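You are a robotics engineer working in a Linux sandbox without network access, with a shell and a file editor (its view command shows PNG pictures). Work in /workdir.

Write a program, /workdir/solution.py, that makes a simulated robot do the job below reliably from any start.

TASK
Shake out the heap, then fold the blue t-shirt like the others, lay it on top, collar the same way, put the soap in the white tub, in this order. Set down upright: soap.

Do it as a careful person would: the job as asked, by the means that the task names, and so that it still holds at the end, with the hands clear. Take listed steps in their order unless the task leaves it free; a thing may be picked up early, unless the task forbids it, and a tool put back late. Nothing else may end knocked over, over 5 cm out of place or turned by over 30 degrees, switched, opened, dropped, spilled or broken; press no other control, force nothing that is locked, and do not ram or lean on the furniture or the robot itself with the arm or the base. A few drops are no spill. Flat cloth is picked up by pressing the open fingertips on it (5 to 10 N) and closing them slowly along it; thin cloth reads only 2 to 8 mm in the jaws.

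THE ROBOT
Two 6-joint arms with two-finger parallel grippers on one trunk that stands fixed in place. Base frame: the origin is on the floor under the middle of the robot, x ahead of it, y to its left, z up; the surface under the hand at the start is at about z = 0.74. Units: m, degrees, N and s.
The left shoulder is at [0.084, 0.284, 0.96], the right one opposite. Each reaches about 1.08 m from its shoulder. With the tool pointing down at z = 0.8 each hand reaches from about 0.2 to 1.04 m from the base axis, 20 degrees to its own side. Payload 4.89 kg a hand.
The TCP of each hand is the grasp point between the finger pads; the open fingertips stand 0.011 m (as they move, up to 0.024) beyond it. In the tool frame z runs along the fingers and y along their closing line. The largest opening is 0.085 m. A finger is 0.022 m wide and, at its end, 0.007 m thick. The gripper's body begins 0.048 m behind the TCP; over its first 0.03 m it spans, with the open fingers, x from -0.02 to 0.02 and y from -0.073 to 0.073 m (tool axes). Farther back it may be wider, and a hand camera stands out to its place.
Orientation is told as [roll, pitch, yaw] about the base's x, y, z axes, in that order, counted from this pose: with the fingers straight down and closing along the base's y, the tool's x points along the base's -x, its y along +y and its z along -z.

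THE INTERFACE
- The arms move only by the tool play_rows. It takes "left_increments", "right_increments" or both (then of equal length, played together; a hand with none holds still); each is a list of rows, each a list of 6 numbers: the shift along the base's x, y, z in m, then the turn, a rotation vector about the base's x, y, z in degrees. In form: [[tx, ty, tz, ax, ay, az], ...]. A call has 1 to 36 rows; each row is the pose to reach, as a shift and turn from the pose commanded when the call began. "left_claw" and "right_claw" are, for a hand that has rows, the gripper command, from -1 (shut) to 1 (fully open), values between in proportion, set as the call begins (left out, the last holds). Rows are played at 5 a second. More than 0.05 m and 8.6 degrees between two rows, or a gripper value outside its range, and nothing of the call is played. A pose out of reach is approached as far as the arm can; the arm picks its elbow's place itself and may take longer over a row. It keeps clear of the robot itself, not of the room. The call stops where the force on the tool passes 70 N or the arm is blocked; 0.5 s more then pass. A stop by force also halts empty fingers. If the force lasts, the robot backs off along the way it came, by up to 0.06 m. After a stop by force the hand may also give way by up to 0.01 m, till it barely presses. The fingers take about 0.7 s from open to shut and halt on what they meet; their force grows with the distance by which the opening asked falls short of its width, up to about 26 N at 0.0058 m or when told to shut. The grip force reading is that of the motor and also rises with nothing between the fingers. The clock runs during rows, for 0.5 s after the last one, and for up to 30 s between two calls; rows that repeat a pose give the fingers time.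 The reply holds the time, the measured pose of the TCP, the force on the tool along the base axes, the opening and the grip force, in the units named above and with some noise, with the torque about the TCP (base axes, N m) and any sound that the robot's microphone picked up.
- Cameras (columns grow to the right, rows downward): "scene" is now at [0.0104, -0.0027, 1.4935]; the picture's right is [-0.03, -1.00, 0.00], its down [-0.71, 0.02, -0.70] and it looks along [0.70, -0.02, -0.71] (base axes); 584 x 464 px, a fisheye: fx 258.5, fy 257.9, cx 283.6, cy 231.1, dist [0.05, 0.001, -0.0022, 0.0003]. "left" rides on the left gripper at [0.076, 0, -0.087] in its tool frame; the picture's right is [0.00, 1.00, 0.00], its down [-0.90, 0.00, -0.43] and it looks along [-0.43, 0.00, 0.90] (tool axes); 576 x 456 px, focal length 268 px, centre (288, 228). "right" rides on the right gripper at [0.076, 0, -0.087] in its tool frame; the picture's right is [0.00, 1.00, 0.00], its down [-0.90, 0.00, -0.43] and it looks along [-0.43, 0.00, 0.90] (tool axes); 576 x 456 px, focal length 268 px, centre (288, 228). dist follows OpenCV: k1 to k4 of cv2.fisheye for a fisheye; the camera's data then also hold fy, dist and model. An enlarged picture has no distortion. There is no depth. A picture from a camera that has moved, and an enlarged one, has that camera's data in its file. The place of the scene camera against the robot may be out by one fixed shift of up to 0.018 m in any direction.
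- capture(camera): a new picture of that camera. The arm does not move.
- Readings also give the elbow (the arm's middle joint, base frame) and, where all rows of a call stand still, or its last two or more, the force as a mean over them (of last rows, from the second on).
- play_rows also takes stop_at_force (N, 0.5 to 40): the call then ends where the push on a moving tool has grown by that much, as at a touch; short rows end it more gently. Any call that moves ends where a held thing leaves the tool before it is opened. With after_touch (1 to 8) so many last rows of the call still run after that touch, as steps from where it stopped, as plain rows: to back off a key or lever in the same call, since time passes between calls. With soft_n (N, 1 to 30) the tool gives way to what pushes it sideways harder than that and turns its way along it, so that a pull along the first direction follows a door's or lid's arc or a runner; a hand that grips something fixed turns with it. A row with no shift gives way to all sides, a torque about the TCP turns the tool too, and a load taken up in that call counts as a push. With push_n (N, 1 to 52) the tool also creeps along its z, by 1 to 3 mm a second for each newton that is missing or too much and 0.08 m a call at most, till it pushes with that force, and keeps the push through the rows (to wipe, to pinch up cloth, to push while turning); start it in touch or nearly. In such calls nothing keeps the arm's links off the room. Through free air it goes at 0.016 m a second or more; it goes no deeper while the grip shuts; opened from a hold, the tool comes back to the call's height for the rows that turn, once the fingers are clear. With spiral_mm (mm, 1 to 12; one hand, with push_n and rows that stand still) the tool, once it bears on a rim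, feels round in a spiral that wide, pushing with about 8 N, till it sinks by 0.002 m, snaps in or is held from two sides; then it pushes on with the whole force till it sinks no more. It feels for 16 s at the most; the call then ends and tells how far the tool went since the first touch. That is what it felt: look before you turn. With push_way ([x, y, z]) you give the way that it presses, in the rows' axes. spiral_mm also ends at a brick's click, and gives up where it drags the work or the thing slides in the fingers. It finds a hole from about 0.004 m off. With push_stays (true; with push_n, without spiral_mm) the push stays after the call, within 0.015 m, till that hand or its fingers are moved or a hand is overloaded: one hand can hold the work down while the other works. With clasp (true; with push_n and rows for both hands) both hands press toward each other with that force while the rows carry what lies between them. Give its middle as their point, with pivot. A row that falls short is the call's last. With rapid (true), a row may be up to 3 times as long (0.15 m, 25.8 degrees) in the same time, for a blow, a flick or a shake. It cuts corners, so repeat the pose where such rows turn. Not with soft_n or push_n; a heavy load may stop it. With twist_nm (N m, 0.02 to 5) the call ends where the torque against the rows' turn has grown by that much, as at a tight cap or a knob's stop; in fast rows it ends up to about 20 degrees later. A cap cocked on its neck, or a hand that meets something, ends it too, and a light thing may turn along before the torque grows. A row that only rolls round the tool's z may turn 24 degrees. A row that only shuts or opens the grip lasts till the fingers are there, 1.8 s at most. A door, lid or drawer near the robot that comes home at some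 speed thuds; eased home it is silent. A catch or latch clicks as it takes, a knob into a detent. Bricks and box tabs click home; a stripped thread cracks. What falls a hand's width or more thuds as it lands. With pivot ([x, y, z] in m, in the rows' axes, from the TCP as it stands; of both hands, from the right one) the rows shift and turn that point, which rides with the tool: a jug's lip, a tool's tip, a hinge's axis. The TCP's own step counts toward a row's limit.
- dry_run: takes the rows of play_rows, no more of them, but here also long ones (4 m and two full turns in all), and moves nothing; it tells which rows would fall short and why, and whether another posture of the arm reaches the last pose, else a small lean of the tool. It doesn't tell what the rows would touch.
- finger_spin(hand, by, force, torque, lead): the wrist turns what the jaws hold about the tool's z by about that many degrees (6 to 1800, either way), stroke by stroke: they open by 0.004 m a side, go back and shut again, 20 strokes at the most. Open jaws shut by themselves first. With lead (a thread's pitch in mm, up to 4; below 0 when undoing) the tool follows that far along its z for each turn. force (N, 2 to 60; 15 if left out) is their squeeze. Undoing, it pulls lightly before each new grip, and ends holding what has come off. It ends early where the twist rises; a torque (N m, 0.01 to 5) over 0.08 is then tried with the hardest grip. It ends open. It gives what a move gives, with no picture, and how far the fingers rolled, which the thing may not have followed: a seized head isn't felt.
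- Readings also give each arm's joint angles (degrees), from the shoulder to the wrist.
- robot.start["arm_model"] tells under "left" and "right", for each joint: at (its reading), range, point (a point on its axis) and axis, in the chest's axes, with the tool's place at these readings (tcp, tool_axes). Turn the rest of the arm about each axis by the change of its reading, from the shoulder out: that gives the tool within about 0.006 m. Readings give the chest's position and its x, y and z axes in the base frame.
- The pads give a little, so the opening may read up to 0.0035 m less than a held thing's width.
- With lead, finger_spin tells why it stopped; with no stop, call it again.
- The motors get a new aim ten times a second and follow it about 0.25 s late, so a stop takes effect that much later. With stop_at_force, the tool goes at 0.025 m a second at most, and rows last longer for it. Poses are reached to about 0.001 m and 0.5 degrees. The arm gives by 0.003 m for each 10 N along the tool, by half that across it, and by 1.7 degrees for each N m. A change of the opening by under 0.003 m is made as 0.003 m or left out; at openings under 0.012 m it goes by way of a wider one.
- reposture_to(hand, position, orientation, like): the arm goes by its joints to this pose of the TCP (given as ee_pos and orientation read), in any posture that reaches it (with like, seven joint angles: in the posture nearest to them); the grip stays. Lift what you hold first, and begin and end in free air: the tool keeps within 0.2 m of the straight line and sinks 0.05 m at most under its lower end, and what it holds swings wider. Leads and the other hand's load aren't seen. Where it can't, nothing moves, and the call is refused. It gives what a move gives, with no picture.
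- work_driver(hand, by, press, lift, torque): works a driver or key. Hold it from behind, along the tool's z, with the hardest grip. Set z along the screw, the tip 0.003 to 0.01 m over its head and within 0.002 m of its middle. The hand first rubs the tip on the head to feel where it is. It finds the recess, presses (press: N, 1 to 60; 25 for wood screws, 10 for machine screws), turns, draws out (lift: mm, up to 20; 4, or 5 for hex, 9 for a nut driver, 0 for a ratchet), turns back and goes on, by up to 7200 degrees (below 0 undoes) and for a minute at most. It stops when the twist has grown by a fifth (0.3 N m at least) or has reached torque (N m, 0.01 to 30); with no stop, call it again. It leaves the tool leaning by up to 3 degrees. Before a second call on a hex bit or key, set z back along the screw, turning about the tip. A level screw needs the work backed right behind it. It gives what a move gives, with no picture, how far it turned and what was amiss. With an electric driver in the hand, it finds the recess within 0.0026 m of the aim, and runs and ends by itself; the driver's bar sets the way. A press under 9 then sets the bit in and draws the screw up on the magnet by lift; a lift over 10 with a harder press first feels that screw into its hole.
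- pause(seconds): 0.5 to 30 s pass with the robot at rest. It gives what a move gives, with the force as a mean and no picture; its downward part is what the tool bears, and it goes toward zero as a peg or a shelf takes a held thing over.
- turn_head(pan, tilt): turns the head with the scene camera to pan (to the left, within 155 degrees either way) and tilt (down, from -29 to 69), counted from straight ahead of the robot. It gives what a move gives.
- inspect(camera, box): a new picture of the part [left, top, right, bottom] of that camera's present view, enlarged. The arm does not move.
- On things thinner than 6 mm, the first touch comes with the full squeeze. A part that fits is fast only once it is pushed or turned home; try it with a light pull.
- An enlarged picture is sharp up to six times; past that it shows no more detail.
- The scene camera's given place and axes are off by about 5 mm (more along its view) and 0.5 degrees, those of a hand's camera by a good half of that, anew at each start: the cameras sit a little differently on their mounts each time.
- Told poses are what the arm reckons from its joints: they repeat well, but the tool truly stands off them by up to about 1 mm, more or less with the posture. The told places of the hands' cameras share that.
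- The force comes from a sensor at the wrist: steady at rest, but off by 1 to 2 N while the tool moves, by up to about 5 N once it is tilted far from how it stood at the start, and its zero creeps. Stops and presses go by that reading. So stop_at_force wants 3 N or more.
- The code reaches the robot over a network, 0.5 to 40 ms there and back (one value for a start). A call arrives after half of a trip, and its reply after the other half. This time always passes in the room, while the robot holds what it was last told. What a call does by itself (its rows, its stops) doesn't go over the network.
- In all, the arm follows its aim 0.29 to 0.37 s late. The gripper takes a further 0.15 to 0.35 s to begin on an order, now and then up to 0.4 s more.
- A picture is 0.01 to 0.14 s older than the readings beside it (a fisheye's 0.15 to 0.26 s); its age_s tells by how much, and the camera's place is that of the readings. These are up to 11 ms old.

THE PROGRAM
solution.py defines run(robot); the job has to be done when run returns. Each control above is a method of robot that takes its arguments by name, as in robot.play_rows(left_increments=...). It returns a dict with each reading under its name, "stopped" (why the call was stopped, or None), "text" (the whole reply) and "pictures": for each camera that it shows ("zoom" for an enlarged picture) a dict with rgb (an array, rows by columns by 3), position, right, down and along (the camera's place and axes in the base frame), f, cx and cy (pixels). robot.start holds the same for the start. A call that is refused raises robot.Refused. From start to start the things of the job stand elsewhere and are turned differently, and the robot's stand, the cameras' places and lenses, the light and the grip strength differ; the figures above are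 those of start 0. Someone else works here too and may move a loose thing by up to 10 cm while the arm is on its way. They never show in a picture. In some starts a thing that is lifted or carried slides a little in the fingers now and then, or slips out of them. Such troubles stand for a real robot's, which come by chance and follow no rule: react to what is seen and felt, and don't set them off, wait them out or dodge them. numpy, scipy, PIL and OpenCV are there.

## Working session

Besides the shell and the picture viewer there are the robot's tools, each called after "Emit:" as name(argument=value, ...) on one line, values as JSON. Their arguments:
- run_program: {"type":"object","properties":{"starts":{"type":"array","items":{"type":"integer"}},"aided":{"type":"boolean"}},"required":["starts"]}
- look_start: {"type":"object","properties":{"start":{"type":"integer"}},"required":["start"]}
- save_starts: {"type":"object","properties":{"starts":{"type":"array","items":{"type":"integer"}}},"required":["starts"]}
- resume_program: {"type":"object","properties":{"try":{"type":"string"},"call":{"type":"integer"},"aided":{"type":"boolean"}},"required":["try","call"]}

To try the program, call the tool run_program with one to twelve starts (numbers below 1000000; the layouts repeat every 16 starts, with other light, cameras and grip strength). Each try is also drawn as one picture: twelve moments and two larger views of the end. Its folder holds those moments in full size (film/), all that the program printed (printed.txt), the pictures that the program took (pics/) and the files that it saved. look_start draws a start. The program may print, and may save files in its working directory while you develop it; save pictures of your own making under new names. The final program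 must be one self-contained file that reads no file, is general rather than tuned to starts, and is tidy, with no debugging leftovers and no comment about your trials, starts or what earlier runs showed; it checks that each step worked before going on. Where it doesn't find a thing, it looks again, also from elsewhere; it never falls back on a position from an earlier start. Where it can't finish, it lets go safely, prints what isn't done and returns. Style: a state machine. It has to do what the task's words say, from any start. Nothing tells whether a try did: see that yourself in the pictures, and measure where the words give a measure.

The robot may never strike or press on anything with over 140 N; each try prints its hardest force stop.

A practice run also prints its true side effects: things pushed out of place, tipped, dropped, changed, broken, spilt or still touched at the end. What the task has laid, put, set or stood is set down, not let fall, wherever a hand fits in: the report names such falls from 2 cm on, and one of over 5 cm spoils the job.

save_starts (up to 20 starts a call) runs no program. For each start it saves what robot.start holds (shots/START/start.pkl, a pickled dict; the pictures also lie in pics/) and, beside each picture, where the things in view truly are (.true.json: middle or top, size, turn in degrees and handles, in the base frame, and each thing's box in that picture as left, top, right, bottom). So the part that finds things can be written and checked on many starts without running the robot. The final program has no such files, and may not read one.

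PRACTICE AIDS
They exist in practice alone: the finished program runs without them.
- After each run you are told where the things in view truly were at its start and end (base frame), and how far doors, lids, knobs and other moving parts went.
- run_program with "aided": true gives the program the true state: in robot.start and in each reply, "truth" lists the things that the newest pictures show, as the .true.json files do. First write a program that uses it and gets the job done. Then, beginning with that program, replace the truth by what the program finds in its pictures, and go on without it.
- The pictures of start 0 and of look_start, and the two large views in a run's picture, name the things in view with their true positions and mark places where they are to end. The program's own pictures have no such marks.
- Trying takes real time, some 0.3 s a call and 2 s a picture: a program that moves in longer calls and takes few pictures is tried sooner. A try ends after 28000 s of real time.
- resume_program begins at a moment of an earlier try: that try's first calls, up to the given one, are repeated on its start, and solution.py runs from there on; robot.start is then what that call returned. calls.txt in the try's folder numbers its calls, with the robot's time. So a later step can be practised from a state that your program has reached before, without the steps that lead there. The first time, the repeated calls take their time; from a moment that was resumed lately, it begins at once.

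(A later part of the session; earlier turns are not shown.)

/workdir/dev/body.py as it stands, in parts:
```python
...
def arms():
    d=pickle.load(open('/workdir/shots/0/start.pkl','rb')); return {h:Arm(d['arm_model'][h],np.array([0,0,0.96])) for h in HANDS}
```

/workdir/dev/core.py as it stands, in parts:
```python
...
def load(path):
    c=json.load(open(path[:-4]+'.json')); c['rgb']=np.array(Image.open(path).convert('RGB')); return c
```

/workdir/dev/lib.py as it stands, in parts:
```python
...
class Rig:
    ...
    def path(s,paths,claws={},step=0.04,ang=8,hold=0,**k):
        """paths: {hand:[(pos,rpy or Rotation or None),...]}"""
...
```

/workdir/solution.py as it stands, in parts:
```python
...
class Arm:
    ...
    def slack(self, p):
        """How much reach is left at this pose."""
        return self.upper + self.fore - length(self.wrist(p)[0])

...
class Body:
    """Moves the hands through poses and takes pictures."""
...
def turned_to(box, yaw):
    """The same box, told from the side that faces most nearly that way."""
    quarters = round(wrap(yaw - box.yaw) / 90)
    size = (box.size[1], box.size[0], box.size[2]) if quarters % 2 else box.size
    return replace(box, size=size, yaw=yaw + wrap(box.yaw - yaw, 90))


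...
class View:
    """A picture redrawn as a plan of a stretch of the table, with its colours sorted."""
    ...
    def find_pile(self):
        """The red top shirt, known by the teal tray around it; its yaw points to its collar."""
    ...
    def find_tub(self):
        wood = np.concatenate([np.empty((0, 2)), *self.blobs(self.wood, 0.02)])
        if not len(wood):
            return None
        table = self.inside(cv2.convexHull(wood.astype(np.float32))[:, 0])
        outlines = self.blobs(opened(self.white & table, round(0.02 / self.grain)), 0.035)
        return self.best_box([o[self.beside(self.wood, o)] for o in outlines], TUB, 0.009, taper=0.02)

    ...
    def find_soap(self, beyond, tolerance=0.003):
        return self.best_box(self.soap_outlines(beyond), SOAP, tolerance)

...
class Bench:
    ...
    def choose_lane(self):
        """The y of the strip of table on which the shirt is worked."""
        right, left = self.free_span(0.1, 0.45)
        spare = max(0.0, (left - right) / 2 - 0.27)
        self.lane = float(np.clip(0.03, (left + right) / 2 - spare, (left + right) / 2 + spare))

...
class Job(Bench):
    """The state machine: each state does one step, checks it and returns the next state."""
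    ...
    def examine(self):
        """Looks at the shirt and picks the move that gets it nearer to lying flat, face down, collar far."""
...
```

```bash
cd /workdir; cat dev/parts/60_job.py dev/parts/70_fold.py dev/parts/90_run.py dev/tail.py dev/build.py
```

```text
# ---------------------------------------------------------------- the job

class Job(Bench):
    """The state machine: each state does one step, checks it and returns the next state."""
    MOST_MOVES = 30
    MOST_TROUBLES = 10

    def __init__(self, robot):
        super().__init__(robot)
        self.undone = ["shake out the heap", "fold the shirt", "lay it on the pile", "put the soap in the tub"]
        self.moves = []
        self.shirt = self.collar = self.frame = self.target = None

    def run(self):
        state, troubles = self.survey, 0
        while state is not None:
            try:
                state = state()
            except Trouble as trouble:
                print(f"{state.__name__}: {trouble}")
                troubles += 1
                state = self.recover if troubles < self.MOST_TROUBLES else None
        if self.undone:
            print("Not done: " + ", ".join(self.undone))

    def recover(self):
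        """Sets down what the hands still hold, then takes up the step that is due."""
        if self.tub is None or self.soap is None or self.edge is None:
            return self.survey
        self.let_go()
        return self.examine

    def let_go(self):
        body = self.body
        holding = [h for h in HANDS if EMPTY < body.opening(h) < 0.016]
        poses = {h: body.pose(h) for h in holding}
        if any(p[2] > 0.04 for p in poses.values()):
            shift = self.spot(0.33) - np.mean([p[:2] for p in poses.values()], 0)
            body.move({h: [raised(p, max(p[2], 0.15)), pose(p[:2] + shift, 0.15, p[3], p[4:]),
                           pose(p[:2] + shift, 0.04, p[3], p[4:])] for h, p in poses.items()})
        if holding:
            body.stay(holding, 1, 0.04)

    # ------------------------------------------------------------ finding things

    def survey(self):
        """Finds the pile and the tub with the head, then measures everything from above."""
        body = self.body
        self.travel({h: pose((0.48, SIDE[h] * 0.7), 0.4, OUTWARD_YAW[h]) for h in HANDS})
        for pan, tilt in ((0, 45), (25, 40), (-25, 40), (0, 30)):
            body.call("turn_head", pan=pan, tilt=tilt)
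            view = View(body.capture("scene"), (0.75, 0.05), (0.45, 0.8), grain=0.003)
            self.pile, self.tub = view.find_pile() or self.pile, view.find_tub() or self.tub
            if self.pile and self.tub:
                break
        else:
            raise Trouble("the pile or the white tub is not in view")
        pile = None
        for shift in ((0.08, 0.0), (0.0, 0.06), (0.14, -0.1)):
            self.travel({"left": self.overlook("left", self.pile.centre + shift, 0.46), "right": self.parked("right")})
            picture = body.capture("left")
            view = View(picture, self.pile.centre + [0.05, -0.12], (0.45, 0.35), grain=0.002)
            self.edge = view.find_table_edge(self.pile.centre[0] - 0.1) or self.edge
            self.soap = view.find_soap(self.pile.centre[0] - 0.15) or self.soap
            pile = self.measure_pile(picture) or pile
            if pile and self.edge and self.soap:
                self.pile = pile
                self.choose_lane()
                return self.examine
        raise Trouble("the soap, the pile or the table's edge is not in view")

    def measure_pile(self, picture):
        close = self.body.enlarge("left", picture, self.pile.centre, (0.17, 0.17))
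        return View(close, self.pile.centre, (0.2, 0.2), grain=0.001).find_pile()

    # ------------------------------------------------------------ shaking out

    def examine(self):
        """Looks at the shirt and picks the move that gets it nearer to lying flat, face down, collar far."""
        if len(self.moves) >= self.MOST_MOVES:
            print("The shirt would not come flat and fold.")
            return None
        shirt = self.shirt = self.look()
        collar, frame = shirt.collar(), shirt.lay_out()
        last = self.moves[-1] if self.moves else None
        if collar:
            shoulders = {h: shirt.along_shoulder(collar, h, 0.062) for h in HANDS}
            if abs(wrap(angle_of(shoulders["left"] - shoulders["right"]) - 90)) > 100:
                self.target = shirt.sleeve_tip(collar, "left")
                return self.draw
            if frame and self.lies_flat(collar, frame):
                self.collar, self.frame = collar, Frame(frame.origin, unit(collar.neck - frame.origin))
                self.done("shake out the heap")
                return self.fold_sides
            if self.moves[-4:] != ["spread"] * 4:
                self.target = shoulders
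                return self.spread
        elif frame and self.moves[-3:] != ["spread"] * 3 and not shirt.view.yellow[shirt.mask].any():
            tops = {h: frame.reach(shirt.outline, SIDE[h] * 0.125)[1] for h in HANDS}
            if min(tops.values()) > 0.4:
                self.target = {h: frame.place(tops[h], SIDE[h] * 0.125) for h in HANDS}
                return self.spread
        ends = shirt.ends()
        if last == "draw" and length(ends[0] - ends[1]) > 0.5:
            self.target = ends
            return self.stretch
        self.target = shirt.outline[(0.0003 * np.clip(shirt.sharpness(), 0, 110) - shirt.outline[:, 0]).argmax()]
        return self.draw

    def done(self, step):
        if step in self.undone:
            self.undone.remove(step)

    def lies_flat(self, collar, frame):
        up, aside = frame.measure(collar.neck)
        tips = [SIDE[h] * frame.measure(self.shirt.sleeve_tip(collar, h))[1] for h in HANDS]
        return (not collar.face_up and 0.45 < up < 0.5 and abs(aside) < 0.045 and min(tips) > 0.185
                and abs(angle_of(collar.neck - frame.origin)) < 12 and frame.origin[0] > self.edge)

    def corner_grip(self, hand, corner):
        inward = self.shirt.inward(corner)
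        place = corner + 0.02 * inward
        place[0] = max(place[0], self.edge + 0.015)
        return Grip(place, perp(inward), OUTWARD_YAW[hand] / 3)

    def draw(self):
        """Lifts the shirt by a corner, shakes it and draws it in over the table's edge: its farthest corner trails."""
        self.moves.append("draw")
        plans = (self.plan_pinch({h: self.corner_grip(h, self.target)}, 0.045) for h in HANDS)
        (hand, held), = self.pinch(next(filter(None, plans), None), 0.045, thickness=0.014).items()
        arm = self.body.arms[hand]
        end = self.spot(0.545)
        end[1] += SIDE[hand] * min(0.1, max(0.0, length(end - arm.base[:2]) - 1.04) * 2.5)
        high = {hand: pose(self.spot(0.16), 0.58, held[3])}
        self.carry([{hand: raised(held, 0.16)}, high], 0.4)
        self.shake(high)
        way = [(self.spot(-0.05), 0.56), (self.spot(-0.05), 0.2), (self.spot(0.06), 0.06), (end, 0.025)]
        self.carry([{hand: pose(place, height, held[3])} for place, height in way], [0.3, 0.4, 0.25, 0.25])
        self.body.stay([hand], 1, 0.045)
        return self.examine

    def stretch(self):
        """Shakes the shirt between its two farthest corners and lays it down spread: the collar comes to show."""
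        self.moves.append("stretch")
        ends = sorted(self.target, key=lambda p: -p.sum())
        plans = (self.plan_pinch({h: self.corner_grip(h, end) for h, end in zip(HANDS, order)}, 0.045)
                 for order in (ends, ends[::-1]))
        held = self.pinch(next(filter(None, plans), None), 0.045, thickness=0.012)
        line = held["left"][:2] - held["right"][:2]
        turn, half = wrap(90 - angle_of(line)), min(length(line) - 0.03, 0.46) / 2
        yaws = {h: np.clip(held[h][3] + turn, MIDDLE_YAW[h] - 150, MIDDLE_YAW[h] + 150) for h in HANDS}

        def stop(depth, height, free=(-1, 1)):
            ys = np.clip([self.lane + half, self.lane - half], *free)
            return {h: pose((self.edge + depth, y), height, yaws[h]) for h, y in zip(HANDS, ys)}

        self.carry([{h: raised(p, 0.16) for h, p in held.items()}, stop(0.16, 0.48)], 0.4)
        self.shake(stop(0.16, 0.48))
        free = np.add(self.free_span(0.28, 0.45), (0.06, -0.06))
        self.carry([stop(-0.05, 0.45), stop(-0.05, 0.2), stop(0.05, 0.13), stop(0.22, 0.13), stop(0.34, 0.11, free),
                    stop(0.4, 0.025, free)], [0.3, 0.4, 0.25, 0.25, 0.25, 0.25])
        self.body.stay(HANDS, 1, 0.045)
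        return self.examine

    def spread(self):
        """Shakes the shirt out by its shoulders and draws it flat onto the table."""
        self.moves.append("spread")
        line = self.target["left"] - self.target["right"]
        turn = wrap(angle_of(line) - 90)
        grips = {}
        for hand, edge in self.target.items():
            inward = self.shirt.inward(edge, 0.03)
            grips[hand] = Grip(edge + 0.012 * inward, perp(unit(line)) * np.sign(perp(line) @ inward),
                               OUTWARD_YAW[hand] + turn)
        held = self.pinch(self.plan_pinch(grips, 0.04), 0.04)
        width = length(held["left"][:2] - held["right"][:2])

        def stop(depth, height, wider=0.0, lean=0):
            return {h: pose(self.spot(depth, SIDE[h] * (width + wider) / 2), height, OUTWARD_YAW[h], (lean, 0))
                    for h in HANDS}

        self.carry([{h: raised(p, 0.12) for h, p in held.items()}, stop(0.08, 0.52, -0.01)], 0.35)
        self.shake(stop(0.08, 0.52, -0.01))
        self.carry([stop(0.0, 0.5, -0.04, -50), stop(0.0, 0.5, -0.01, -50)], 0.4)
        self.carry([stop(0.0, 0.5, 0.06, -50)], stop_at_force=3)
        width = self.body.pose("left")[1] - self.body.pose("right")[1] - 0.008
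        self.carry([stop(-0.04, 0.47, 0, -30), stop(-0.04, 0.3, 0, -10), stop(0.15, 0.12), stop(0.45, 0.04),
                    stop(0.458, 0.01)])
        self.body.stay(HANDS, 1, 0.04)
        return self.examine

    def fold_sides(self):
        return None


def run(robot):
    Job(robot).run()
# ---- development only
import sys, os, re, time, pickle, traceback
from PIL import Image
DEV = dict(n=0, k=0, truth={}, pic=None, t0=time.time())
def truth(name='blue t-shirt'): return DEV['truth'].get(name)
def startno(): return int(re.search(r'start(\d+)', os.getcwd()).group(1))
_call = Body.call
def call(s, name, **k):
    r = _call(s, name, **k); DEV['n'] += 1
    for t in r.get('truth') or []: DEV['truth'][t['name']] = t
    for p in (r.get('pictures') or {}).values(): DEV['pic'] = p
    extra = [l for l in r['text'].split('\n') if not l.startswith(('left_', 'right_', 'chest', 'head', 'time_s', 'left joints', 'right joints', 'stops so'))]
    if name in ('play_rows', 'pause'):
        f = lambda h: '%s(%.3f %.3f %.3f|%.0f %.0f %.0f) F%.0f,%.0f,%.0f o%.1f' % (h[0], *s.pose(h), *s.now[h + '_wrist_force'], s.opening(h) * 1000)
        print('  #%d t%.0f' % (DEV['n'], s.now['time_s']), *[f(h) for h in HANDS if h + '_increments' in k], *extra)
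    return r
Body.call = call
_rows = Body.rows
def rows(s, paths, speed):
    r = _rows(s, paths, speed); g = min(s.gap(dict(zip(paths, x))) for x in r[::2])
    if g < 0.14: print('  gap %.3f' % g)
    return r
Body.rows = rows
def keep(job, tag, view=None, pic=None):
    DEV['k'] += 1; name = 'v%02d_%s' % (DEV['k'], tag)
    Image.fromarray(view.rgb if view else pic['rgb']).save(name + '.png')
    t = truth(); print('PIC', name, 'call', DEV['n'], t and (t['own_corners'], t['neck'], t['lies_open'], t['top_z']))
    if view: pickle.dump(dict(cam=DEV['pic'], E=job.edge, yc=job.lane, truth=t, state={k: (vars(v) if isinstance(v, Box) else v) for k, v in vars(job).items() if k in ('edge', 'lane', 'pile', 'tub', 'soap')}), open(name + '.pkl', 'wb'))
def side_view(job, tag, centre, half=0.25):
    keep(job, tag, pic=job.body.enlarge('scene', job.body.capture('scene'), np.array(centre), (half, half)))
_look = Bench.look
def look(s, *a, **k):
    sh = _look(s, *a, **k); keep(s, s.moves[-1] if s.moves else 'heap', sh.view)
    print('  lane %.3f' % s.lane, 'collars', [(round(float(c.doubt), 1), bool(c.face_up)) for c in sh.collars()[:2]], 'ends %.3f' % length(np.subtract(*sh.ends())), 'frame', sh.lay_out() is not None, 'tub', s.tub.centre.round(3), 'soap', s.soap.centre.round(3))
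    return sh
Bench.look = look
def logged(f):
    def g(s): print('STATE', f.__name__, 't%.0f real %.0f call %d' % (s.body.now['time_s'], time.time() - DEV['t0'], DEV['n'])); return f(s)
    g.__name__ = f.__name__; return g
for _n in ('survey recover draw stretch spread fold_sides fold_half stack check_stack adjust fetch_soap take_soap place_soap check_soap').split():
    if hasattr(Job, _n): setattr(Job, _n, logged(getattr(Job, _n)))
def restore(robot, path):
    if 'left_ee_pos' not in robot.start: robot.start.update(robot.pause(seconds=0.5))
    if 'arm_model' not in robot.start: robot.start['arm_model'] = pickle.load(open('/workdir/shots/0/start.pkl', 'rb'))['arm_model']
    job = Job(robot)
    for k, v in pickle.load(open(path, 'rb'))['state'].items(): setattr(job, k, Box(**v) if isinstance(v, dict) else v)
    return job
def main(robot): Job(robot).run()
def run(robot):
    sys.stdout = open('log.txt', 'w', buffering=1)
    try: main(robot)
    except Exception: traceback.print_exc(file=sys.stdout)
    print('END real %.0f' % (time.time() - DEV['t0']))
import sys,glob
# build.py [final] : parts -> dev/sol.py ; solution.py = sol (+ dev tail unless final)
src=''.join(open(f).read() for f in sorted(glob.glob('/workdir/dev/parts/[1-9]*.py'))).rstrip()+'\n'
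open('/workdir/dev/sol.py','w').write(src)
if 'final' in sys.argv: open('/workdir/solution.py','w').write(src)
else:
    tail=open('/workdir/dev/tail.py').read()
    for a in sys.argv[1:]: tail+='\n'+open(f'/workdir/dev/{a}.py').read()
    open('/workdir/solution.py','w').write(src+'\n\n'+tail)
```

```bash
cd /workdir; cat dev/fake.py dev/dry.py; cat dev/exp3.py; ls runs
```

```text
"kinematic stand-in for the robot: checks row limits and reach, no physics"
from core import *
class Fake:
    class Refused(Exception): pass
    def __init__(s,n=4,pkl=None):
        s.start=pickle.load(open(f'/workdir/shots/{n}/start.pkl','rb')); s.st={k:v for k,v in s.start.items() if k.startswith(('left_','right_','time'))}
        s.reach={h:Reach(s.start['arm_model'][h],np.array([0,0,0.96])) for h in HANDS}; s.pkl=pkl; s.t=0
    def reply(s,**k): return dict(s.st,text='',stopped=None,time_s=s.t,**k)
    def play_rows(s,**k):
        lim=3 if k.get('rapid') else 1
        for h in HANDS:
            rows=k.get(h+'_increments')
            if not rows: continue
            assert len(rows)<=36
            p0=np.array(s.st[h+'_ee_pos']); r0=Rotation.from_euler('xyz',s.st[h+'_orientation'],degrees=True); lp,lr=p0,r0
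            for r in rows:
                p=p0+r[:3]; R=Rotation.from_rotvec(r[3:],degrees=True)*r0
                assert np.linalg.norm(p-lp)<=0.05*lim and np.degrees((R*lr.inv()).magnitude())<=8.6*lim,('row too long',h)
                if s.reach[h].slack(p,R)<0: print('!!! out of reach',h,p.round(3),s.reach[h].slack(p,R))
                lp,lr=p,R
            s.st[h+'_ee_pos']=lp.round(4).tolist(); s.st[h+'_orientation']=lr.as_euler('xyz',degrees=True).round(1).tolist(); n=len(rows)
            if h+'_claw' in k: s.st[h+'_opening']=max(0.003,(k[h+'_claw']+1)/2*0.085)
        s.t+=n/5+0.5
        return s.reply()
    def pause(s,seconds): return s.reply()
    def turn_head(s,**k): return s.reply()
    def capture(s,camera): d=s.pkl(); return dict(text='',pictures={camera:d['cam']},truth=[d['truth']])
    def inspect(s,camera,box): d=s.pkl(); return dict(text='',pictures={'zoom':d['cam']},truth=[d['truth']])
import sys,io,contextlib,importlib,pickle,os
sys.path.insert(0,'/workdir/dev'); os.makedirs('/tmp/t',exist_ok=True); os.chdir('/tmp/t')
import fake
m=importlib.import_module(sys.argv[1]); m.quiet=lambda:None
L=[pickle.load(open('/workdir/runs/'+f,'rb')) for f in sys.argv[2:]]
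f=fake.Fake(4,lambda:L[0])
for h in('left','right'): f.st[h+'_wrist_force']=[0,0,0]
m.run(f)
from exp2 import *
class Z(Y):
    def nip(s,spec,w=0.04,force=7,scoop=0):
        "spec: hand -> (xy, inward direction, preferred yaw)"
        b=s.b; P={}
        for h,(xy,inw,pref) in spec.items():
            y=s.level_yaw(h,xy,s.near_yaw(h,angle_of(inw),pref)); s.yaw[h]=y
            lean=turn(np.cross(np.r_[inw,0],UP),scoop) if scoop else None
            P[h]=[b.pose(h,at(xy,z),y,w,level=True,lean=lean) for z in(0.08,0.08,0.008+0.5*w*np.sin(np.radians(scoop)))]
        b.move(P,{h:w for h in spec},speed=[0.5,0.5,0.2])
        b.still(spec,3,push_n=force); b.still(spec,1,0.0,push_n=force)
    def comb(s,dirs,w=0.03,far=0.03):
        b=s.b; s.release(list(dirs),w)
        b.move({h:[(b.tcp(h)+np.r_[d*far,0.006],b.rot(h)),(b.tcp(h)+np.r_[d*(far+0.02),0.08],b.rot(h))] for h,d in dirs.items()},speed=[0.1,0.25])
    def width(s,pl,O,u,v,us):
        pts=s.points(pl); U=(pts-O)@u; V=(pts-O)@v
        print('widths',[(a,float(V[abs(U-a)<0.005].min().round(3)),float(V[abs(U-a)<0.005].max().round(3))) for a in us if (abs(U-a)<0.005).any()],U.min(),U.max(),s.t['top_z'])
def side(s,pl,h,F,half=0.106):
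    b=s.b; O,u,v=F[:3]; _,_,_,hem,tip=frame(s); pts=s.points(pl); o=OTHER[h]; sd=SIDE[h]
    inw=unit(pts[np.linalg.norm(pts-tip[h],axis=1)<0.05].mean(0)-tip[h])
    P={h:tip[h]+0.022*inw,o:hem[h]+0.022*u-sd*0.012*v}
    s.nip({k:(p,-sd*v,0) for k,p in P.items()},w=0.036)
    mirror=lambda p:p-2*((p-O)@v-sd*half)*v
    b.move({h:s.arc(h,P[h],mirror(P[h]),0.06,lean=30,end=0.014),o:s.arc(o,P[o],mirror(P[o]),0.028,lean=30,end=0.012)},{k:0 for k in HANDS},speed=0.15,hold=1)
    s.side_view('side_'+h,[at(O+a*u+c*v,0) for a in(0,0.5) for c in(-0.25,0.25)])
    s.comb({k:-sd*v for k in HANDS},w=0.025)
    pl=s.look(tag='side_'+h); s.width(pl,O,u,v,(0.02,0.1,0.2,0.3,0.4)); return pl
def halve(s,pl,F):
    b=s.b; O,u,v=F[:3]; pts=s.points(pl); U=(pts-O)@u; V=(pts-O)@v; P={}
    line=(np.percentile(U,0.3)+U.max())/2+0.004
    for h in HANDS:
        c=SIDE[h]*0.078; P[h]=O+(U[abs(V-c)<0.004].max()-0.016)*u+c*v
    s.nip({h:(P[h],-u,YAW[h]) for h in HANDS})
    mirror=lambda p:p-2*((p-O)@u-line+0.006)*u
    b.move({h:s.arc(h,P[h],mirror(P[h]),0.13,lean=40,end=0.022,yaw=YAW[h]+angle_of(u)) for h in HANDS},{k:0 for k in HANDS},speed=0.2,hold=1)
    s.side_view('half',[at(O+a*u+c*v,0) for a in(0,0.5) for c in(-0.25,0.25)])
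    s.comb({k:-u for k in HANDS},w=0.025)
    pl=s.look(tag='packet'); s.width(pl,O,u,v,(0.02,0.06,0.1,0.15,0.2)); return pl
def grip_sides(s,pl,a,hands,back=0.04):
    "a: towards the open end; hands: (hand on the left of a, hand on its right)"
    pts=s.points(pl); n=perp(a); A=pts@a; N=pts@n; end=np.percentile(A,99.5); L=end-np.percentile(A,0.5); band=abs(A-(end-back))<0.011; spec={}
    for h,sg in zip(hands,(1,-1)):
        e=(N[band]*sg).max(); spec[h]=((end-back)*a+sg*(e-0.017)*n,-sg*n,s.pref[h])
    s.nip(spec,w=0.05,force=9,scoop=10); s.sg=dict(zip(hands,(1,-1)))
    s.span=np.linalg.norm(spec['left'][0]-spec['right'][0]); s.a0=angle_of(a); s.y0=dict(s.yaw)
    return (spec['left'][0]+spec['right'][0])/2,L-back
def hold(s,c,ang,z,lean=25):
    n=heading(ang+90)
    return {h:s.b.pose(h,at(c+sg*n*(s.span/2+0.003),z),s.y0[h]+ang-s.a0,lean=turn(np.cross(np.r_[-sg*n,0],UP),lean)) for h,sg in s.sg.items()}
def go(s,keys,**k):
    ps=[hold(s,*p) for p in keys]; return s.b.move({h:[p[h] for p in ps] for h in HANDS},{h:0 for h in HANDS},**k)
def lay(fold,ang,R,z0):
    a=heading(ang)
    return [(fold+d*a,ang,z0+z) for d,z in((0.0,R+0.03),(0.01,R),(0.06,R-0.03),(R-0.06,0.075),(R-0.015,0.035),(R,0.02))]
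def spread(s,ang):
    n=heading(ang+90); s.comb({h:sg*n for h,sg in s.sg.items()},w=0.035,far=0.03)
def run(robot):
    quiet(); s=Z(robot); b=s.b; s.E=E=0.5; s.yc=0.045; s.yaw=dict(YAW)
    pl=s.snap('left','start'); F=frame(s); O,u,v=F[:3]
    for h in HANDS: pl=side(s,pl,h,F)
    pl=halve(s,pl,F)
    s.pref={'left':0,'right':0}
    c,R=grip_sides(s,pl,-u,('right','left')); a0=s.a0; mid=np.array([E+0.17,s.yc])
    go(s,[(c+0.02*u,a0,0.06),(c+0.1*u,a0,R-0.04),(c+0.14*u,a0,R+0.05)],speed=0.15,hold=1)
    s.side_view('lifted',[at(c+0.14*u+[0,d],z) for d in(-0.17,0.17) for z in(0,0.35)])
    a1=a0+wrap(90-a0); fold=mid-0.12*heading(a1)
    go(s,[(mid,(a0+a1)/2,R+0.05)]+lay(fold,a1,R,0),speed=0.15); spread(s,a1)
    pl=s.look(tag='turned'); print(s.t['top_z'])
    s.pref={'left':90,'right':90}
    c,R=grip_sides(s,pl,heading(90),('left','right')); d=-heading(90)
    go(s,[(c+0.02*d,90,0.06),(c+0.1*d,90,R-0.04),(c+0.14*d,90,R+0.09)],speed=0.15)
    P=np.array([0.677,0.43]); a2=7; fold=P-0.122*heading(a2)
    go(s,[(np.array([E+0.08,s.yc+0.1]),30,R+0.09),(fold,a2,R+0.09)],speed=0.15,hold=2)
    s.side_view('over',[at(fold+[0,d],z) for d in(-0.17,0.17) for z in(0,0.35)])
    go(s,lay(fold,a2,R,0.045),speed=0.12); s.side_view('laid',[at(P+[e,d],0.1) for d in(-0.2,0.2) for e in(-0.17,0.17)]); spread(s,a2)
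    h='left'; b.move({h:[s.up(h),b.pose(h,at(P+[0,0.02],0.36),-90,MAX_OPEN)],'right':[s.up('right'),s.park('right')]},{h:MAX_OPEN},speed=0.4,hold=2)
    s.side_view('end',[at(P+[e,d],0.05) for d in(-0.17,0.17) for e in(-0.17,0.17)])
    cam=b.enlarge(h,[at(P+[e,d],0.05) for d in(-0.17,0.17) for e in(-0.17,0.17)]); Image.fromarray(cam['rgb']).save('v99_pile.png'); print(b.thing('blue t-shirt'))
002_start0
003_start0
004_start0
005_start0
005_start1
005_start3
005_start5
006_start0
006_start1
006_start10
006_start6
006_start7
006_start8
007_start8
008_start0
009_start0
009_start1
009_start11
009_start12
009_start2
009_start3
009_start4
009_start5
009_start8
009_start9
010_start4
011_start4
012_start4
013_start4
014_start4
015_start4
016_start4
```

```bash
cd /workdir; cat > dev/fake2.py <<'EOF'
"kinematic stand-in for the robot: checks row limits and reach, no physics"
import pickle, numpy as np
from scipy.spatial.transform import Rotation
HANDS=('left','right')
class Fake:
    class Refused(Exception): pass
    def __init__(s,n=4,pic=None):
        s.start=pickle.load(open(f'/workdir/shots/{n}/start.pkl','rb')); s.st={k:v for k,v in s.start.items() if k.startswith(('left_','right_','time'))}
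        s.pic=pic; s.t=0
    def reply(s,**k): return dict(s.st,text='',stopped=None,time_s=s.t,**k)
    def play_rows(s,**k):
        lim=3 if k.get('rapid') else 1
        for h in HANDS:
            rows=k.get(h+'_increments')
            if not rows: continue
            assert len(rows)<=36
            p0=np.array(s.st[h+'_ee_pos']); r0=Rotation.from_euler('xyz',s.st[h+'_orientation'],degrees=True); lp,lr=p0,r0
            for r in rows:
                p=p0+r[:3]; R=Rotation.from_rotvec(r[3:],degrees=True)*r0
                assert np.linalg.norm(p-lp)<=0.05*lim and np.degrees((R*lr.inv()).magnitude())<=8.6*lim,('row too long',h,np.linalg.norm(p-lp),np.degrees((R*lr.inv()).magnitude()))
                lp,lr=p,R
            s.st[h+'_ee_pos']=lp.round(4).tolist(); s.st[h+'_orientation']=lr.as_euler('xyz',degrees=True).round(1).tolist(); n=len(rows)
            if h+'_claw' in k: s.st[h+'_opening']=max(0.003,(k[h+'_claw']+1)/2*0.085)
        s.t+=n/5+0.5
        return s.reply()
    def pause(s,seconds): return s.reply()
    def turn_head(s,**k): return s.reply()
    def capture(s,camera): return dict(text='',pictures={camera:s.pic if s.pic and camera=='left' else s.start['pictures'][camera]})
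    def inspect(s,camera,box): return dict(text='',pictures={'zoom':s.pic or s.start['pictures'][camera]})
EOF
cat > dev/dry2.py <<'EOF'
import sys,os,pickle,time,importlib.util,glob
import numpy as np
sys.path.insert(0,'/workdir/dev'); os.makedirs('/tmp/t_start4',exist_ok=True); os.chdir('/tmp/t_start4')
from fake2 import Fake
spec=importlib.util.spec_from_file_location('m','/workdir/solution.py'); m=importlib.util.module_from_spec(spec); sys.modules['m']=m; spec.loader.exec_module(m)
_r=m.Body.rows
def rows(s,paths,speed):
    r=_r(s,paths,speed)
    for k,h in enumerate(paths):
        sl=min(s.arms[h].slack(p) for p in r[:,k])
        if sl<0: print('!!! out of reach',h,sl)
    return r
m.Body.rows=rows
def job_for(n,pic=None):
    f=Fake(n,pic); j=m.Job(f)
    v=m.View(f.start['pictures']['scene'],(0.75,0.05),(0.45,0.8),grain=0.003)
    j.pile,j.tub=v.find_pile(),v.find_tub(); j.pile=m.turned_to(j.pile,0)
    j.edge=round((j.pile.centre[0]-0.18)/0.05)*0.05
    j.soap=v.find_soap(j.edge,0.01) or m.replace(m.SOAP,centre=np.array([j.edge+0.42,0.4])); j.choose_lane()
    return j
if __name__=='__main__':
    for f in sys.argv[1:]:
        d=pickle.load(open('/workdir/runs/'+f,'rb')); n=int(f.split('start')[1].split('/')[0])
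        j=job_for(n,d['cam']); print('=====',f,j.edge,d['E'])
        for mv in ([],['draw']):
            j.moves=mv; t=time.time()
            try: st=j.examine(); st()
            except m.Trouble as e: print('TROUBLE',e)
            print('cpu',time.time()-t)
EOF
python3 dev/build.py; ls runs/009_start4 runs/010_start4; python3 dev/dry2.py $(cd runs; ls 009_start4/*.pkl | head -4)
```

```text
runs/009_start4:
calls.txt
film
film.png
log.txt
pics
printed.txt
solution.py
v01_heap.pkl
v01_heap.png
v02_trail.pkl
v02_trail.png
v03_diag.pkl
v03_diag.png
v04_edge.pkl
v04_edge.png
v05_touch.pkl
v05_touch.png

runs/010_start4:
calls.txt
film
film.png
log.txt
pics
printed.txt
solution.py
v01_start.pkl
v01_start.png
v02_hang.png
v03_flat.pkl
v03_flat.png
v04_sleeve_left.png
v05_sleeve_right.png
v06_sleeves.pkl
v06_sleeves.png
v07_hems.png
v08_strip.pkl
v08_strip.png
v09_half.png
v10_packet.pkl
v10_packet.png
v11_lifted.png
v12_over.png
v13_pile.png
===== 009_start4/v01_heap.pkl 0.5 0.5
  #1 t2 l(0.700 0.077 0.460|-90 -0 -0) F0,0,0 o85.0 r(0.696 -0.347 0.420|90 -0 -0) F0,0,0 o85.0 
PIC v01_heap call 4 None
  lane 0.010 collars [(15.9, False), (17.9, False)] ends 0.245 frame False tub [ 0.703 -0.363] soap [0.951 0.277]
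STATE draw t2 real 0 call 4
  #5 t4 l(0.671 0.061 0.011|-38 -0 -0) F0,0,0 o45.0 r(0.703 -0.343 0.420|90 -0 -0) F0,0,0 o45.0 
  #6 t5 l(0.671 0.061 0.011|-38 -0 -0) F0,0,0 o45.0 
  #7 t6 l(0.671 0.061 0.011|-38 -0 -0) F0,0,0 o3.0 
  #8 t8 l(0.660 0.010 0.580|-38 13 -9) F0,0,0 o3.0 
  #9 t10 l(0.660 0.010 0.580|-38 13 -9) F0,0,0 o3.0 
  #10 t16 l(1.045 0.077 0.025|-38 30 -10) F0,0,0 o3.0 
  #11 t17 l(1.045 0.077 0.025|-38 30 -10) F0,0,0 o45.0 
cpu 0.38643646240234375
  #12 t19 l(0.700 0.080 0.460|-90 -0 -0) F0,0,0 o85.0 r(0.703 -0.343 0.420|90 -0 -0) F0,0,0 o85.0 
PIC v02_draw call 15 None
  lane 0.010 collars [(15.7, False), (15.7, False)] ends 0.245 frame False tub [ 0.703 -0.363] soap [0.951 0.277]
STATE draw t19 real 1 call 15
  #16 t21 l(0.671 0.061 0.011|-38 -0 -0) F0,0,0 o45.0 r(0.703 -0.343 0.420|90 -0 -0) F0,0,0 o45.0 
  #17 t22 l(0.671 0.061 0.011|-38 -0 -0) F0,0,0 o45.0 
  #18 t23 l(0.671 0.061 0.011|-38 -0 -0) F0,0,0 o3.0 
  #19 t25 l(0.660 0.010 0.580|-38 13 -9) F0,0,0 o3.0 
  #20 t27 l(0.660 0.010 0.580|-38 13 -9) F0,0,0 o3.0 
  #21 t33 l(1.045 0.077 0.025|-38 30 -11) F0,0,0 o3.0 
  #22 t34 l(1.045 0.077 0.025|-38 30 -11) F0,0,0 o45.0 
cpu 0.35634899139404297
===== 009_start4/v02_trail.pkl 0.5 0.5
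  #23 t2 l(0.700 0.077 0.460|-90 -0 -0) F0,0,0 o85.0 r(0.696 -0.347 0.420|90 -0 -0) F0,0,0 o85.0 
PIC v03_heap call 26 None
  lane 0.010 collars [(19.2, False), (25.2, False)] ends 0.296 frame False tub [ 0.703 -0.363] soap [0.951 0.277]
STATE draw t2 real 1 call 26
  #27 t5 l(0.534 0.137 0.011|52 -0 -0) F0,0,0 o45.0 r(0.703 -0.343 0.420|90 -0 -0) F0,0,0 o45.0 
  #28 t6 l(0.534 0.137 0.011|52 -0 -0) F0,0,0 o45.0 
  #29 t7 l(0.534 0.137 0.011|52 -0 -0) F0,0,0 o3.0 
  #30 t9 l(0.660 0.010 0.580|52 13 -9) F0,0,0 o3.0 
  #31 t11 l(0.660 0.010 0.580|52 13 -9) F0,0,0 o3.0 
  #32 t17 l(1.045 0.077 0.025|52 30 -11) F0,0,0 o3.0 
  #33 t18 l(1.045 0.077 0.025|52 30 -11) F0,0,0 o45.0 
cpu 0.3344404697418213
  #34 t21 l(0.700 0.080 0.460|-90 -0 -0) F0,0,0 o85.0 r(0.703 -0.343 0.420|90 -0 -0) F0,0,0 o85.0 
PIC v04_draw call 37 None
  lane 0.010 collars [(20.5, False), (25.7, False)] ends 0.297 frame False tub [ 0.703 -0.363] soap [0.951 0.277]
STATE draw t21 real 2 call 37
  #38 t24 l(0.534 0.137 0.011|55 -0 -0) F0,0,0 o45.0 r(0.703 -0.343 0.420|90 -0 -0) F0,0,0 o45.0 
  #39 t25 l(0.534 0.137 0.011|55 -0 -0) F0,0,0 o45.0 
  #40 t26 l(0.534 0.137 0.011|55 -0 -0) F0,0,0 o3.0 
  #41 t28 l(0.660 0.010 0.580|55 13 -9) F0,0,0 o3.0 
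  #42 t30 l(0.660 0.010 0.580|55 13 -9) F0,0,0 o3.0 
  #43 t36 l(1.045 0.077 0.025|55 30 -11) F0,0,0 o3.0 
  #44 t37 l(1.045 0.077 0.025|55 30 -11) F0,0,0 o45.0 
cpu 0.3294534683227539
===== 009_start4/v03_diag.pkl 0.5 0.5
  #45 t2 l(0.700 0.077 0.460|-90 -0 -0) F0,0,0 o85.0 r(0.696 -0.347 0.420|90 -0 -0) F0,0,0 o85.0 
PIC v05_heap call 48 None
  lane 0.013 collars [(15.8, False), (17.3, False)] ends 0.513 frame True tub [ 0.703 -0.363] soap [0.949 0.279]
STATE draw t2 real 2 call 48
  #49 t5 l(0.616 -0.056 0.011|37 -0 -0) F0,0,0 o45.0 r(0.703 -0.343 0.420|90 -0 -0) F0,0,0 o45.0 
  #50 t6 l(0.616 -0.056 0.011|37 -0 -0) F0,0,0 o45.0 
  #51 t7 l(0.616 -0.056 0.011|37 -0 -0) F0,0,0 o3.0 
  #52 t9 l(0.660 0.012 0.580|37 13 -9) F0,0,0 o3.0 
  #53 t11 l(0.660 0.012 0.580|37 13 -9) F0,0,0 o3.0 
  #54 t17 l(1.045 0.077 0.025|37 30 -11) F0,0,0 o3.0 
  #55 t18 l(1.045 0.077 0.025|37 30 -11) F0,0,0 o45.0 
cpu 0.4208405017852783
  #56 t20 l(0.700 0.083 0.460|-90 -0 -0) F0,0,0 o85.0 r(0.703 -0.343 0.420|90 -0 -0) F0,0,0 o85.0 
PIC v06_draw call 59 None
  lane 0.013 collars [(15.6, False), (17.2, False)] ends 0.514 frame True tub [ 0.703 -0.363] soap [0.949 0.279]
STATE stretch t20 real 3 call 59
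  #60 t23 l(0.630 0.256 0.009|-52 -0 -0) F0,0,0 o45.0 r(0.871 -0.156 0.009|86 -0 -0) F0,0,0 o45.0 
  #61 t24 l(0.630 0.256 0.009|-52 -0 -0) F0,0,0 o45.0 r(0.871 -0.156 0.009|86 -0 -0) F0,0,0 o45.0 
  #62 t24 l(0.630 0.256 0.009|-52 -0 -0) F0,0,0 o3.0 r(0.871 -0.156 0.009|86 -0 -0) F0,0,0 o3.0 
  #63 t26 l(0.660 0.236 0.480|-82 -0 -0) F0,0,0 o3.0 r(0.660 -0.211 0.480|55 -0 -0) F0,0,0 o3.0 
  #64 t29 l(0.660 0.236 0.480|-82 -0 -0) F0,0,0 o3.0 r(0.660 -0.211 0.480|55 -0 -0) F0,0,0 o3.0 
  #65 t34 l(0.900 0.140 0.025|-82 -0 -0) F0,0,0 o3.0 r(0.900 -0.160 0.025|55 -0 -0) F0,0,0 o3.0 
  #66 t34 l(0.900 0.140 0.025|-82 -0 -0) F0,0,0 o45.0 r(0.900 -0.160 0.025|55 -0 -0) F0,0,0 o45.0 
cpu 0.45766377449035645
===== 009_start4/v04_edge.pkl 0.5 0.5
  #67 t2 l(0.700 0.077 0.460|-90 -0 -0) F0,0,0 o85.0 r(0.696 -0.347 0.420|90 -0 -0) F0,0,0 o85.0 
PIC v07_heap call 70 None
  lane 0.013 collars [(2.3, True), (9.7, False)] ends 0.537 frame True tub [ 0.703 -0.363] soap [0.949 0.278]
STATE draw t2 real 3 call 70
  #71 t4 l(0.888 -0.165 0.022|-90 10 -30) F0,0,0 o45.0 r(0.703 -0.343 0.420|90 -0 -0) F0,0,0 o45.0 
  #72 t6 l(0.888 -0.165 0.022|-90 10 -30) F0,0,0 o45.0 
  #73 t6 l(0.888 -0.165 0.022|-90 10 -30) F0,0,0 o3.0 
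  #74 t8 l(0.660 0.012 0.580|-90 13 -9) F0,0,0 o3.0 
  #75 t11 l(0.660 0.012 0.580|-90 13 -9) F0,0,0 o3.0 
  #76 t17 l(1.045 0.077 0.025|-90 30 -10) F0,0,0 o3.0 
  #77 t17 l(1.045 0.077 0.025|-90 30 -10) F0,0,0 o45.0 
cpu 0.4720163345336914
  #78 t20 l(0.700 0.083 0.460|-90 -0 -0) F0,0,0 o85.0 r(0.703 -0.343 0.420|90 -0 -0) F0,0,0 o85.0 
PIC v08_draw call 81 None
  lane 0.013 collars [(2.1, True), (9.5, False)] ends 0.537 frame True tub [ 0.703 -0.363] soap [0.949 0.278]
STATE draw t20 real 4 call 81
  #82 t22 l(0.884 -0.162 0.024|-105 15 -20) F0,0,0 o45.0 r(0.703 -0.343 0.420|90 -0 -0) F0,0,0 o45.0 
  #83 t23 l(0.884 -0.162 0.024|-105 15 -20) F0,0,0 o45.0 
  #84 t24 l(0.884 -0.162 0.024|-105 15 -20) F0,0,0 o3.0 
  #85 t26 l(0.660 0.012 0.580|-105 13 -9) F0,0,0 o3.0 
  #86 t28 l(0.660 0.012 0.580|-105 13 -9) F0,0,0 o3.0 
  #87 t34 l(1.045 0.077 0.025|-105 30 -10) F0,0,0 o3.0 
  #88 t35 l(1.045 0.077 0.025|-105 30 -10) F0,0,0 o45.0 
cpu 0.4628877639770508
```

Emit:
run_program(starts=[1,4,7,11,12,13], aided=true)

```text
start 1: the program ran to its end; ended at 340 s after 174 calls; force stops 0; side effects: beach tee is still touched; picture: runs/018_start1/film.png
truly, at the start (base frame, m): blue t-shirt middle [0.597, 0.06, 0.775], its own corners (two of the hem, then the upper outer ends) [[0.678, 0.055, 0.742], [0.602, 0.037, 0.741], [0.58, 0.158, 0.741], [0.658, -0.013, 0.743]], the middle of its top edge [0.506, 0.113, 0.741], 17% lying open; soap middle [0.771, 0.432, 0.772], turned 93.0 degrees; wash tub top [0.531, -0.328, 0.744], turned -110.0 degrees; folded red t-shirt middle [0.542, 0.426, 0.775], turned -85.0 degrees; folded white t-shirt middle [0.552, 0.432, 0.754], turned -87.0 degrees; white tub middle [0.531, -0.328, 0.777], turned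 -110.0 degrees; t-shirt tray middle [0.546, 0.427, 0.746], turned -86.0 degrees; small dish middle [0.771, 0.432, 0.745], turned 98.0 degrees
truly, at the end (base frame, m): blue t-shirt middle [0.648, 0.1, 0.816], its own corners (two of the hem, then the upper outer ends) [[0.952, 0.08, 0.906], [0.667, 0.112, 0.849], [0.453, 0.105, 0.848], [0.608, 0.04, 0.742]], the middle of its top edge [0.473, 0.1, 0.743], 28% lying open; wash tub top [0.531, -0.328, 0.744], turned -110.0 degrees; folded red t-shirt middle [0.542, 0.426, 0.775], turned -85.0 degrees; folded white t-shirt middle [0.552, 0.432, 0.754], turned -87.0 degrees; t-shirt tray middle [0.546, 0.427, 0.746], turned -86.0 degrees; small dish middle [0.771, 0.432, 0.745], turned 98.0 degrees

start 4: the program ran to its end; ended at 74 s after 45 calls; force stops 0; side effects: beach tee is still touched; picture: runs/018_start4/film.png
truly, at the start (base frame, m): blue t-shirt middle [0.747, 0.01, 0.775], its own corners (two of the hem, then the upper outer ends) [[0.828, 0.005, 0.742], [0.752, -0.013, 0.741], [0.73, 0.108, 0.741], [0.808, -0.063, 0.743]], the middle of its top edge [0.656, 0.063, 0.741], 17% lying open; soap middle [0.943, 0.281, 0.772], turned 53.0 degrees; wash tub top [0.706, -0.36, 0.744], turned -68.0 degrees; white tub middle [0.706, -0.36, 0.777], turned -68.0 degrees
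truly, at the end (base frame, m): blue t-shirt middle [0.749, 0.064, 0.803], its own corners (two of the hem, then the upper outer ends) [[1.061, 0.058, 0.898], [0.76, 0.015, 0.756], [0.517, 0.099, 0.854], [0.695, 0.042, 0.744]], the middle of its top edge [0.603, -0.008, 0.744], 28% lying open; soap middle [0.943, 0.281, 0.772], turned 53.0 degrees; wash tub top [0.706, -0.36, 0.744], turned -68.0 degrees; small dish middle [0.943, 0.281, 0.745], turned 58.0 degrees; folded red t-shirt middle [0.677, 0.43, 0.775], turned -83.0 degrees; folded white t-shirt middle [0.687, 0.438, 0.754], turned -85.0 degrees; t-shirt tray middle [0.681, 0.431, 0.746], turned -84.0 degrees

start 7: the program ran to its end; ended at 69 s after 45 calls; force stops 0; side effects: beach tee is still touched; picture: runs/018_start7/film.png
truly, at the start (base frame, m): blue t-shirt middle [0.615, 0.18, 0.775], its own corners (two of the hem, then the upper outer ends) [[0.534, 0.185, 0.742], [0.61, 0.203, 0.741], [0.632, 0.082, 0.741], [0.554, 0.253, 0.743]], the middle of its top edge [0.706, 0.127, 0.741], 17% lying open; soap middle [0.783, 0.413, 0.772], turned 127.0 degrees; wash tub top [0.576, -0.235, 0.744], turned -109.0 degrees; white tub middle [0.576, -0.235, 0.777], turned -109.0 degrees; folded red t-shirt middle [0.523, 0.544, 0.775], turned -87.0 degrees; folded white t-shirt middle [0.532, 0.549, 0.754], turned -88.0 degrees; t-shirt tray middle [0.527, 0.545, 0.746], turned -88.0 degrees; green shorts middle [0.527, 1.017, 0.777], its own corners (two of the hem, then the upper outer ends) [[0.475, 1.026, 0.745], [0.48, 0.909, 0.745], [0.588, 0.894, 0.747], [0.615, 1.044, 0.747]], the middle of its top edge [0.543, 0.939, 0.745], 18% lying open; red tub middle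 [0.526, 1.008, 0.777], turned -90.0 degrees
truly, at the end (base frame, m): blue t-shirt middle [0.675, 0.142, 0.839], its own corners (two of the hem, then the upper outer ends) [[0.619, 0.148, 0.847], [0.924, 0.149, 0.917], [0.878, 0.138, 0.897], [0.39, 0.152, 0.886]], the middle of its top edge [0.637, 0.141, 0.824], 32% lying open; soap middle [0.783, 0.413, 0.772], turned 127.0 degrees; wash tub top [0.576, -0.235, 0.744], turned -109.0 degrees; small dish middle [0.783, 0.413, 0.745], turned 132.0 degrees; folded red t-shirt middle [0.523, 0.544, 0.775], turned -87.0 degrees; white tub middle [0.576, -0.235, 0.777], turned -109.0 degrees; folded white t-shirt middle [0.532, 0.549, 0.754], turned -88.0 degrees; t-shirt tray middle [0.527, 0.545, 0.746], turned -88.0 degrees

start 11: the program ran to its end; ended at 451 s after 238 calls; force stops 0; side effects: none; picture: runs/018_start11/film.png
truly, at the start (base frame, m): blue t-shirt middle [0.615, 0.18, 0.775], its own corners (two of the hem, then the upper outer ends) [[0.534, 0.185, 0.742], [0.61, 0.203, 0.741], [0.632, 0.082, 0.741], [0.554, 0.253, 0.743]], the middle of its top edge [0.706, 0.127, 0.741], 17% lying open; soap middle [0.781, 0.559, 0.772], turned 149.0 degrees; wash tub top [0.541, -0.208, 0.744], turned -74.0 degrees; white tub middle [0.541, -0.208, 0.777], turned -74.0 degrees; folded red t-shirt middle [0.535, 0.6, 0.775], turned -91.0 degrees; folded white t-shirt middle [0.542, 0.601, 0.754], turned -93.0 degrees; t-shirt tray middle [0.54, 0.601, 0.746], turned -92.0 degrees; small dish middle [0.781, 0.559, 0.745], turned 154.0 degrees
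truly, at the end (base frame, m): blue t-shirt middle [0.619, 0.207, 0.749], its own corners (two of the hem, then the upper outer ends) [[0.359, 0.271, 0.749], [0.541, 0.284, 0.747], [0.923, 0.225, 0.754], [0.416, 0.232, 0.762]], the middle of its top edge [0.692, 0.271, 0.764], 38% lying open; wash tub top [0.541, -0.208, 0.744], turned -74.0 degrees; small dish middle [0.781, 0.559, 0.745], turned 154.0 degrees; white tub middle [0.541, -0.208, 0.777], turned -74.0 degrees

start 12: the program ran to its end; ended at 347 s after 179 calls; force stops 0; side effects: beach tee is still touched; picture: runs/018_start12/film.png
truly, at the start (base frame, m): blue t-shirt middle [0.765, 0.13, 0.775], its own corners (two of the hem, then the upper outer ends) [[0.684, 0.135, 0.742], [0.76, 0.153, 0.741], [0.782, 0.032, 0.741], [0.704, 0.203, 0.743]], the middle of its top edge [0.856, 0.077, 0.741], 17% lying open; soap middle [0.901, 0.401, 0.772], turned 85.0 degrees; wash tub top [0.731, -0.302, 0.744], turned -83.0 degrees; white tub middle [0.731, -0.302, 0.777], turned -83.0 degrees; folded red t-shirt middle [0.672, 0.564, 0.775], turned -84.0 degrees; folded white t-shirt middle [0.682, 0.571, 0.754], turned -86.0 degrees; t-shirt tray middle [0.676, 0.565, 0.746], turned -85.0 degrees
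truly, at the end (base frame, m): blue t-shirt middle [0.759, 0.117, 0.817], its own corners (two of the hem, then the upper outer ends) [[0.753, 0.084, 0.804], [1.073, 0.096, 0.909], [0.72, 0.063, 0.794], [0.508, 0.158, 0.856]], the middle of its top edge [0.599, 0.101, 0.78], 34% lying open; soap middle [0.901, 0.401, 0.772], turned 85.0 degrees; wash tub top [0.731, -0.302, 0.744], turned -83.0 degrees; small dish middle [0.901, 0.401, 0.745], turned 90.0 degrees

start 13: the program ran to its end; ended at 399 s after 196 calls; force stops 0; side effects: none; picture: runs/018_start13/film.png
truly, at the start (base frame, m): blue t-shirt middle [0.697, 0.06, 0.775], its own corners (two of the hem, then the upper outer ends) [[0.778, 0.055, 0.742], [0.702, 0.037, 0.741], [0.68, 0.158, 0.741], [0.758, -0.013, 0.743]], the middle of its top edge [0.606, 0.113, 0.741], 17% lying open; soap middle [0.879, 0.326, 0.772], turned 162.0 degrees; wash tub top [0.658, -0.354, 0.744], turned -84.0 degrees; white tub middle [0.658, -0.354, 0.777], turned -84.0 degrees; folded red t-shirt middle [0.615, 0.46, 0.775], turned -90.0 degrees; folded white t-shirt middle [0.621, 0.462, 0.754], turned -91.0 degrees; t-shirt tray middle [0.619, 0.461, 0.746], turned -90.0 degrees
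truly, at the end (base frame, m): blue t-shirt middle [0.733, 0.036, 0.745], its own corners (two of the hem, then the upper outer ends) [[0.484, -0.125, 0.748], [0.474, 0.175, 0.742], [0.833, 0.282, 0.745], [0.797, -0.068, 0.741]], the middle of its top edge [0.956, 0.037, 0.742], 86% lying open; soap middle [0.879, 0.326, 0.772], turned 162.0 degrees; wash tub top [0.658, -0.354, 0.744], turned -84.0 degrees; white tub middle [0.658, -0.354, 0.777], turned -84.0 degrees
```

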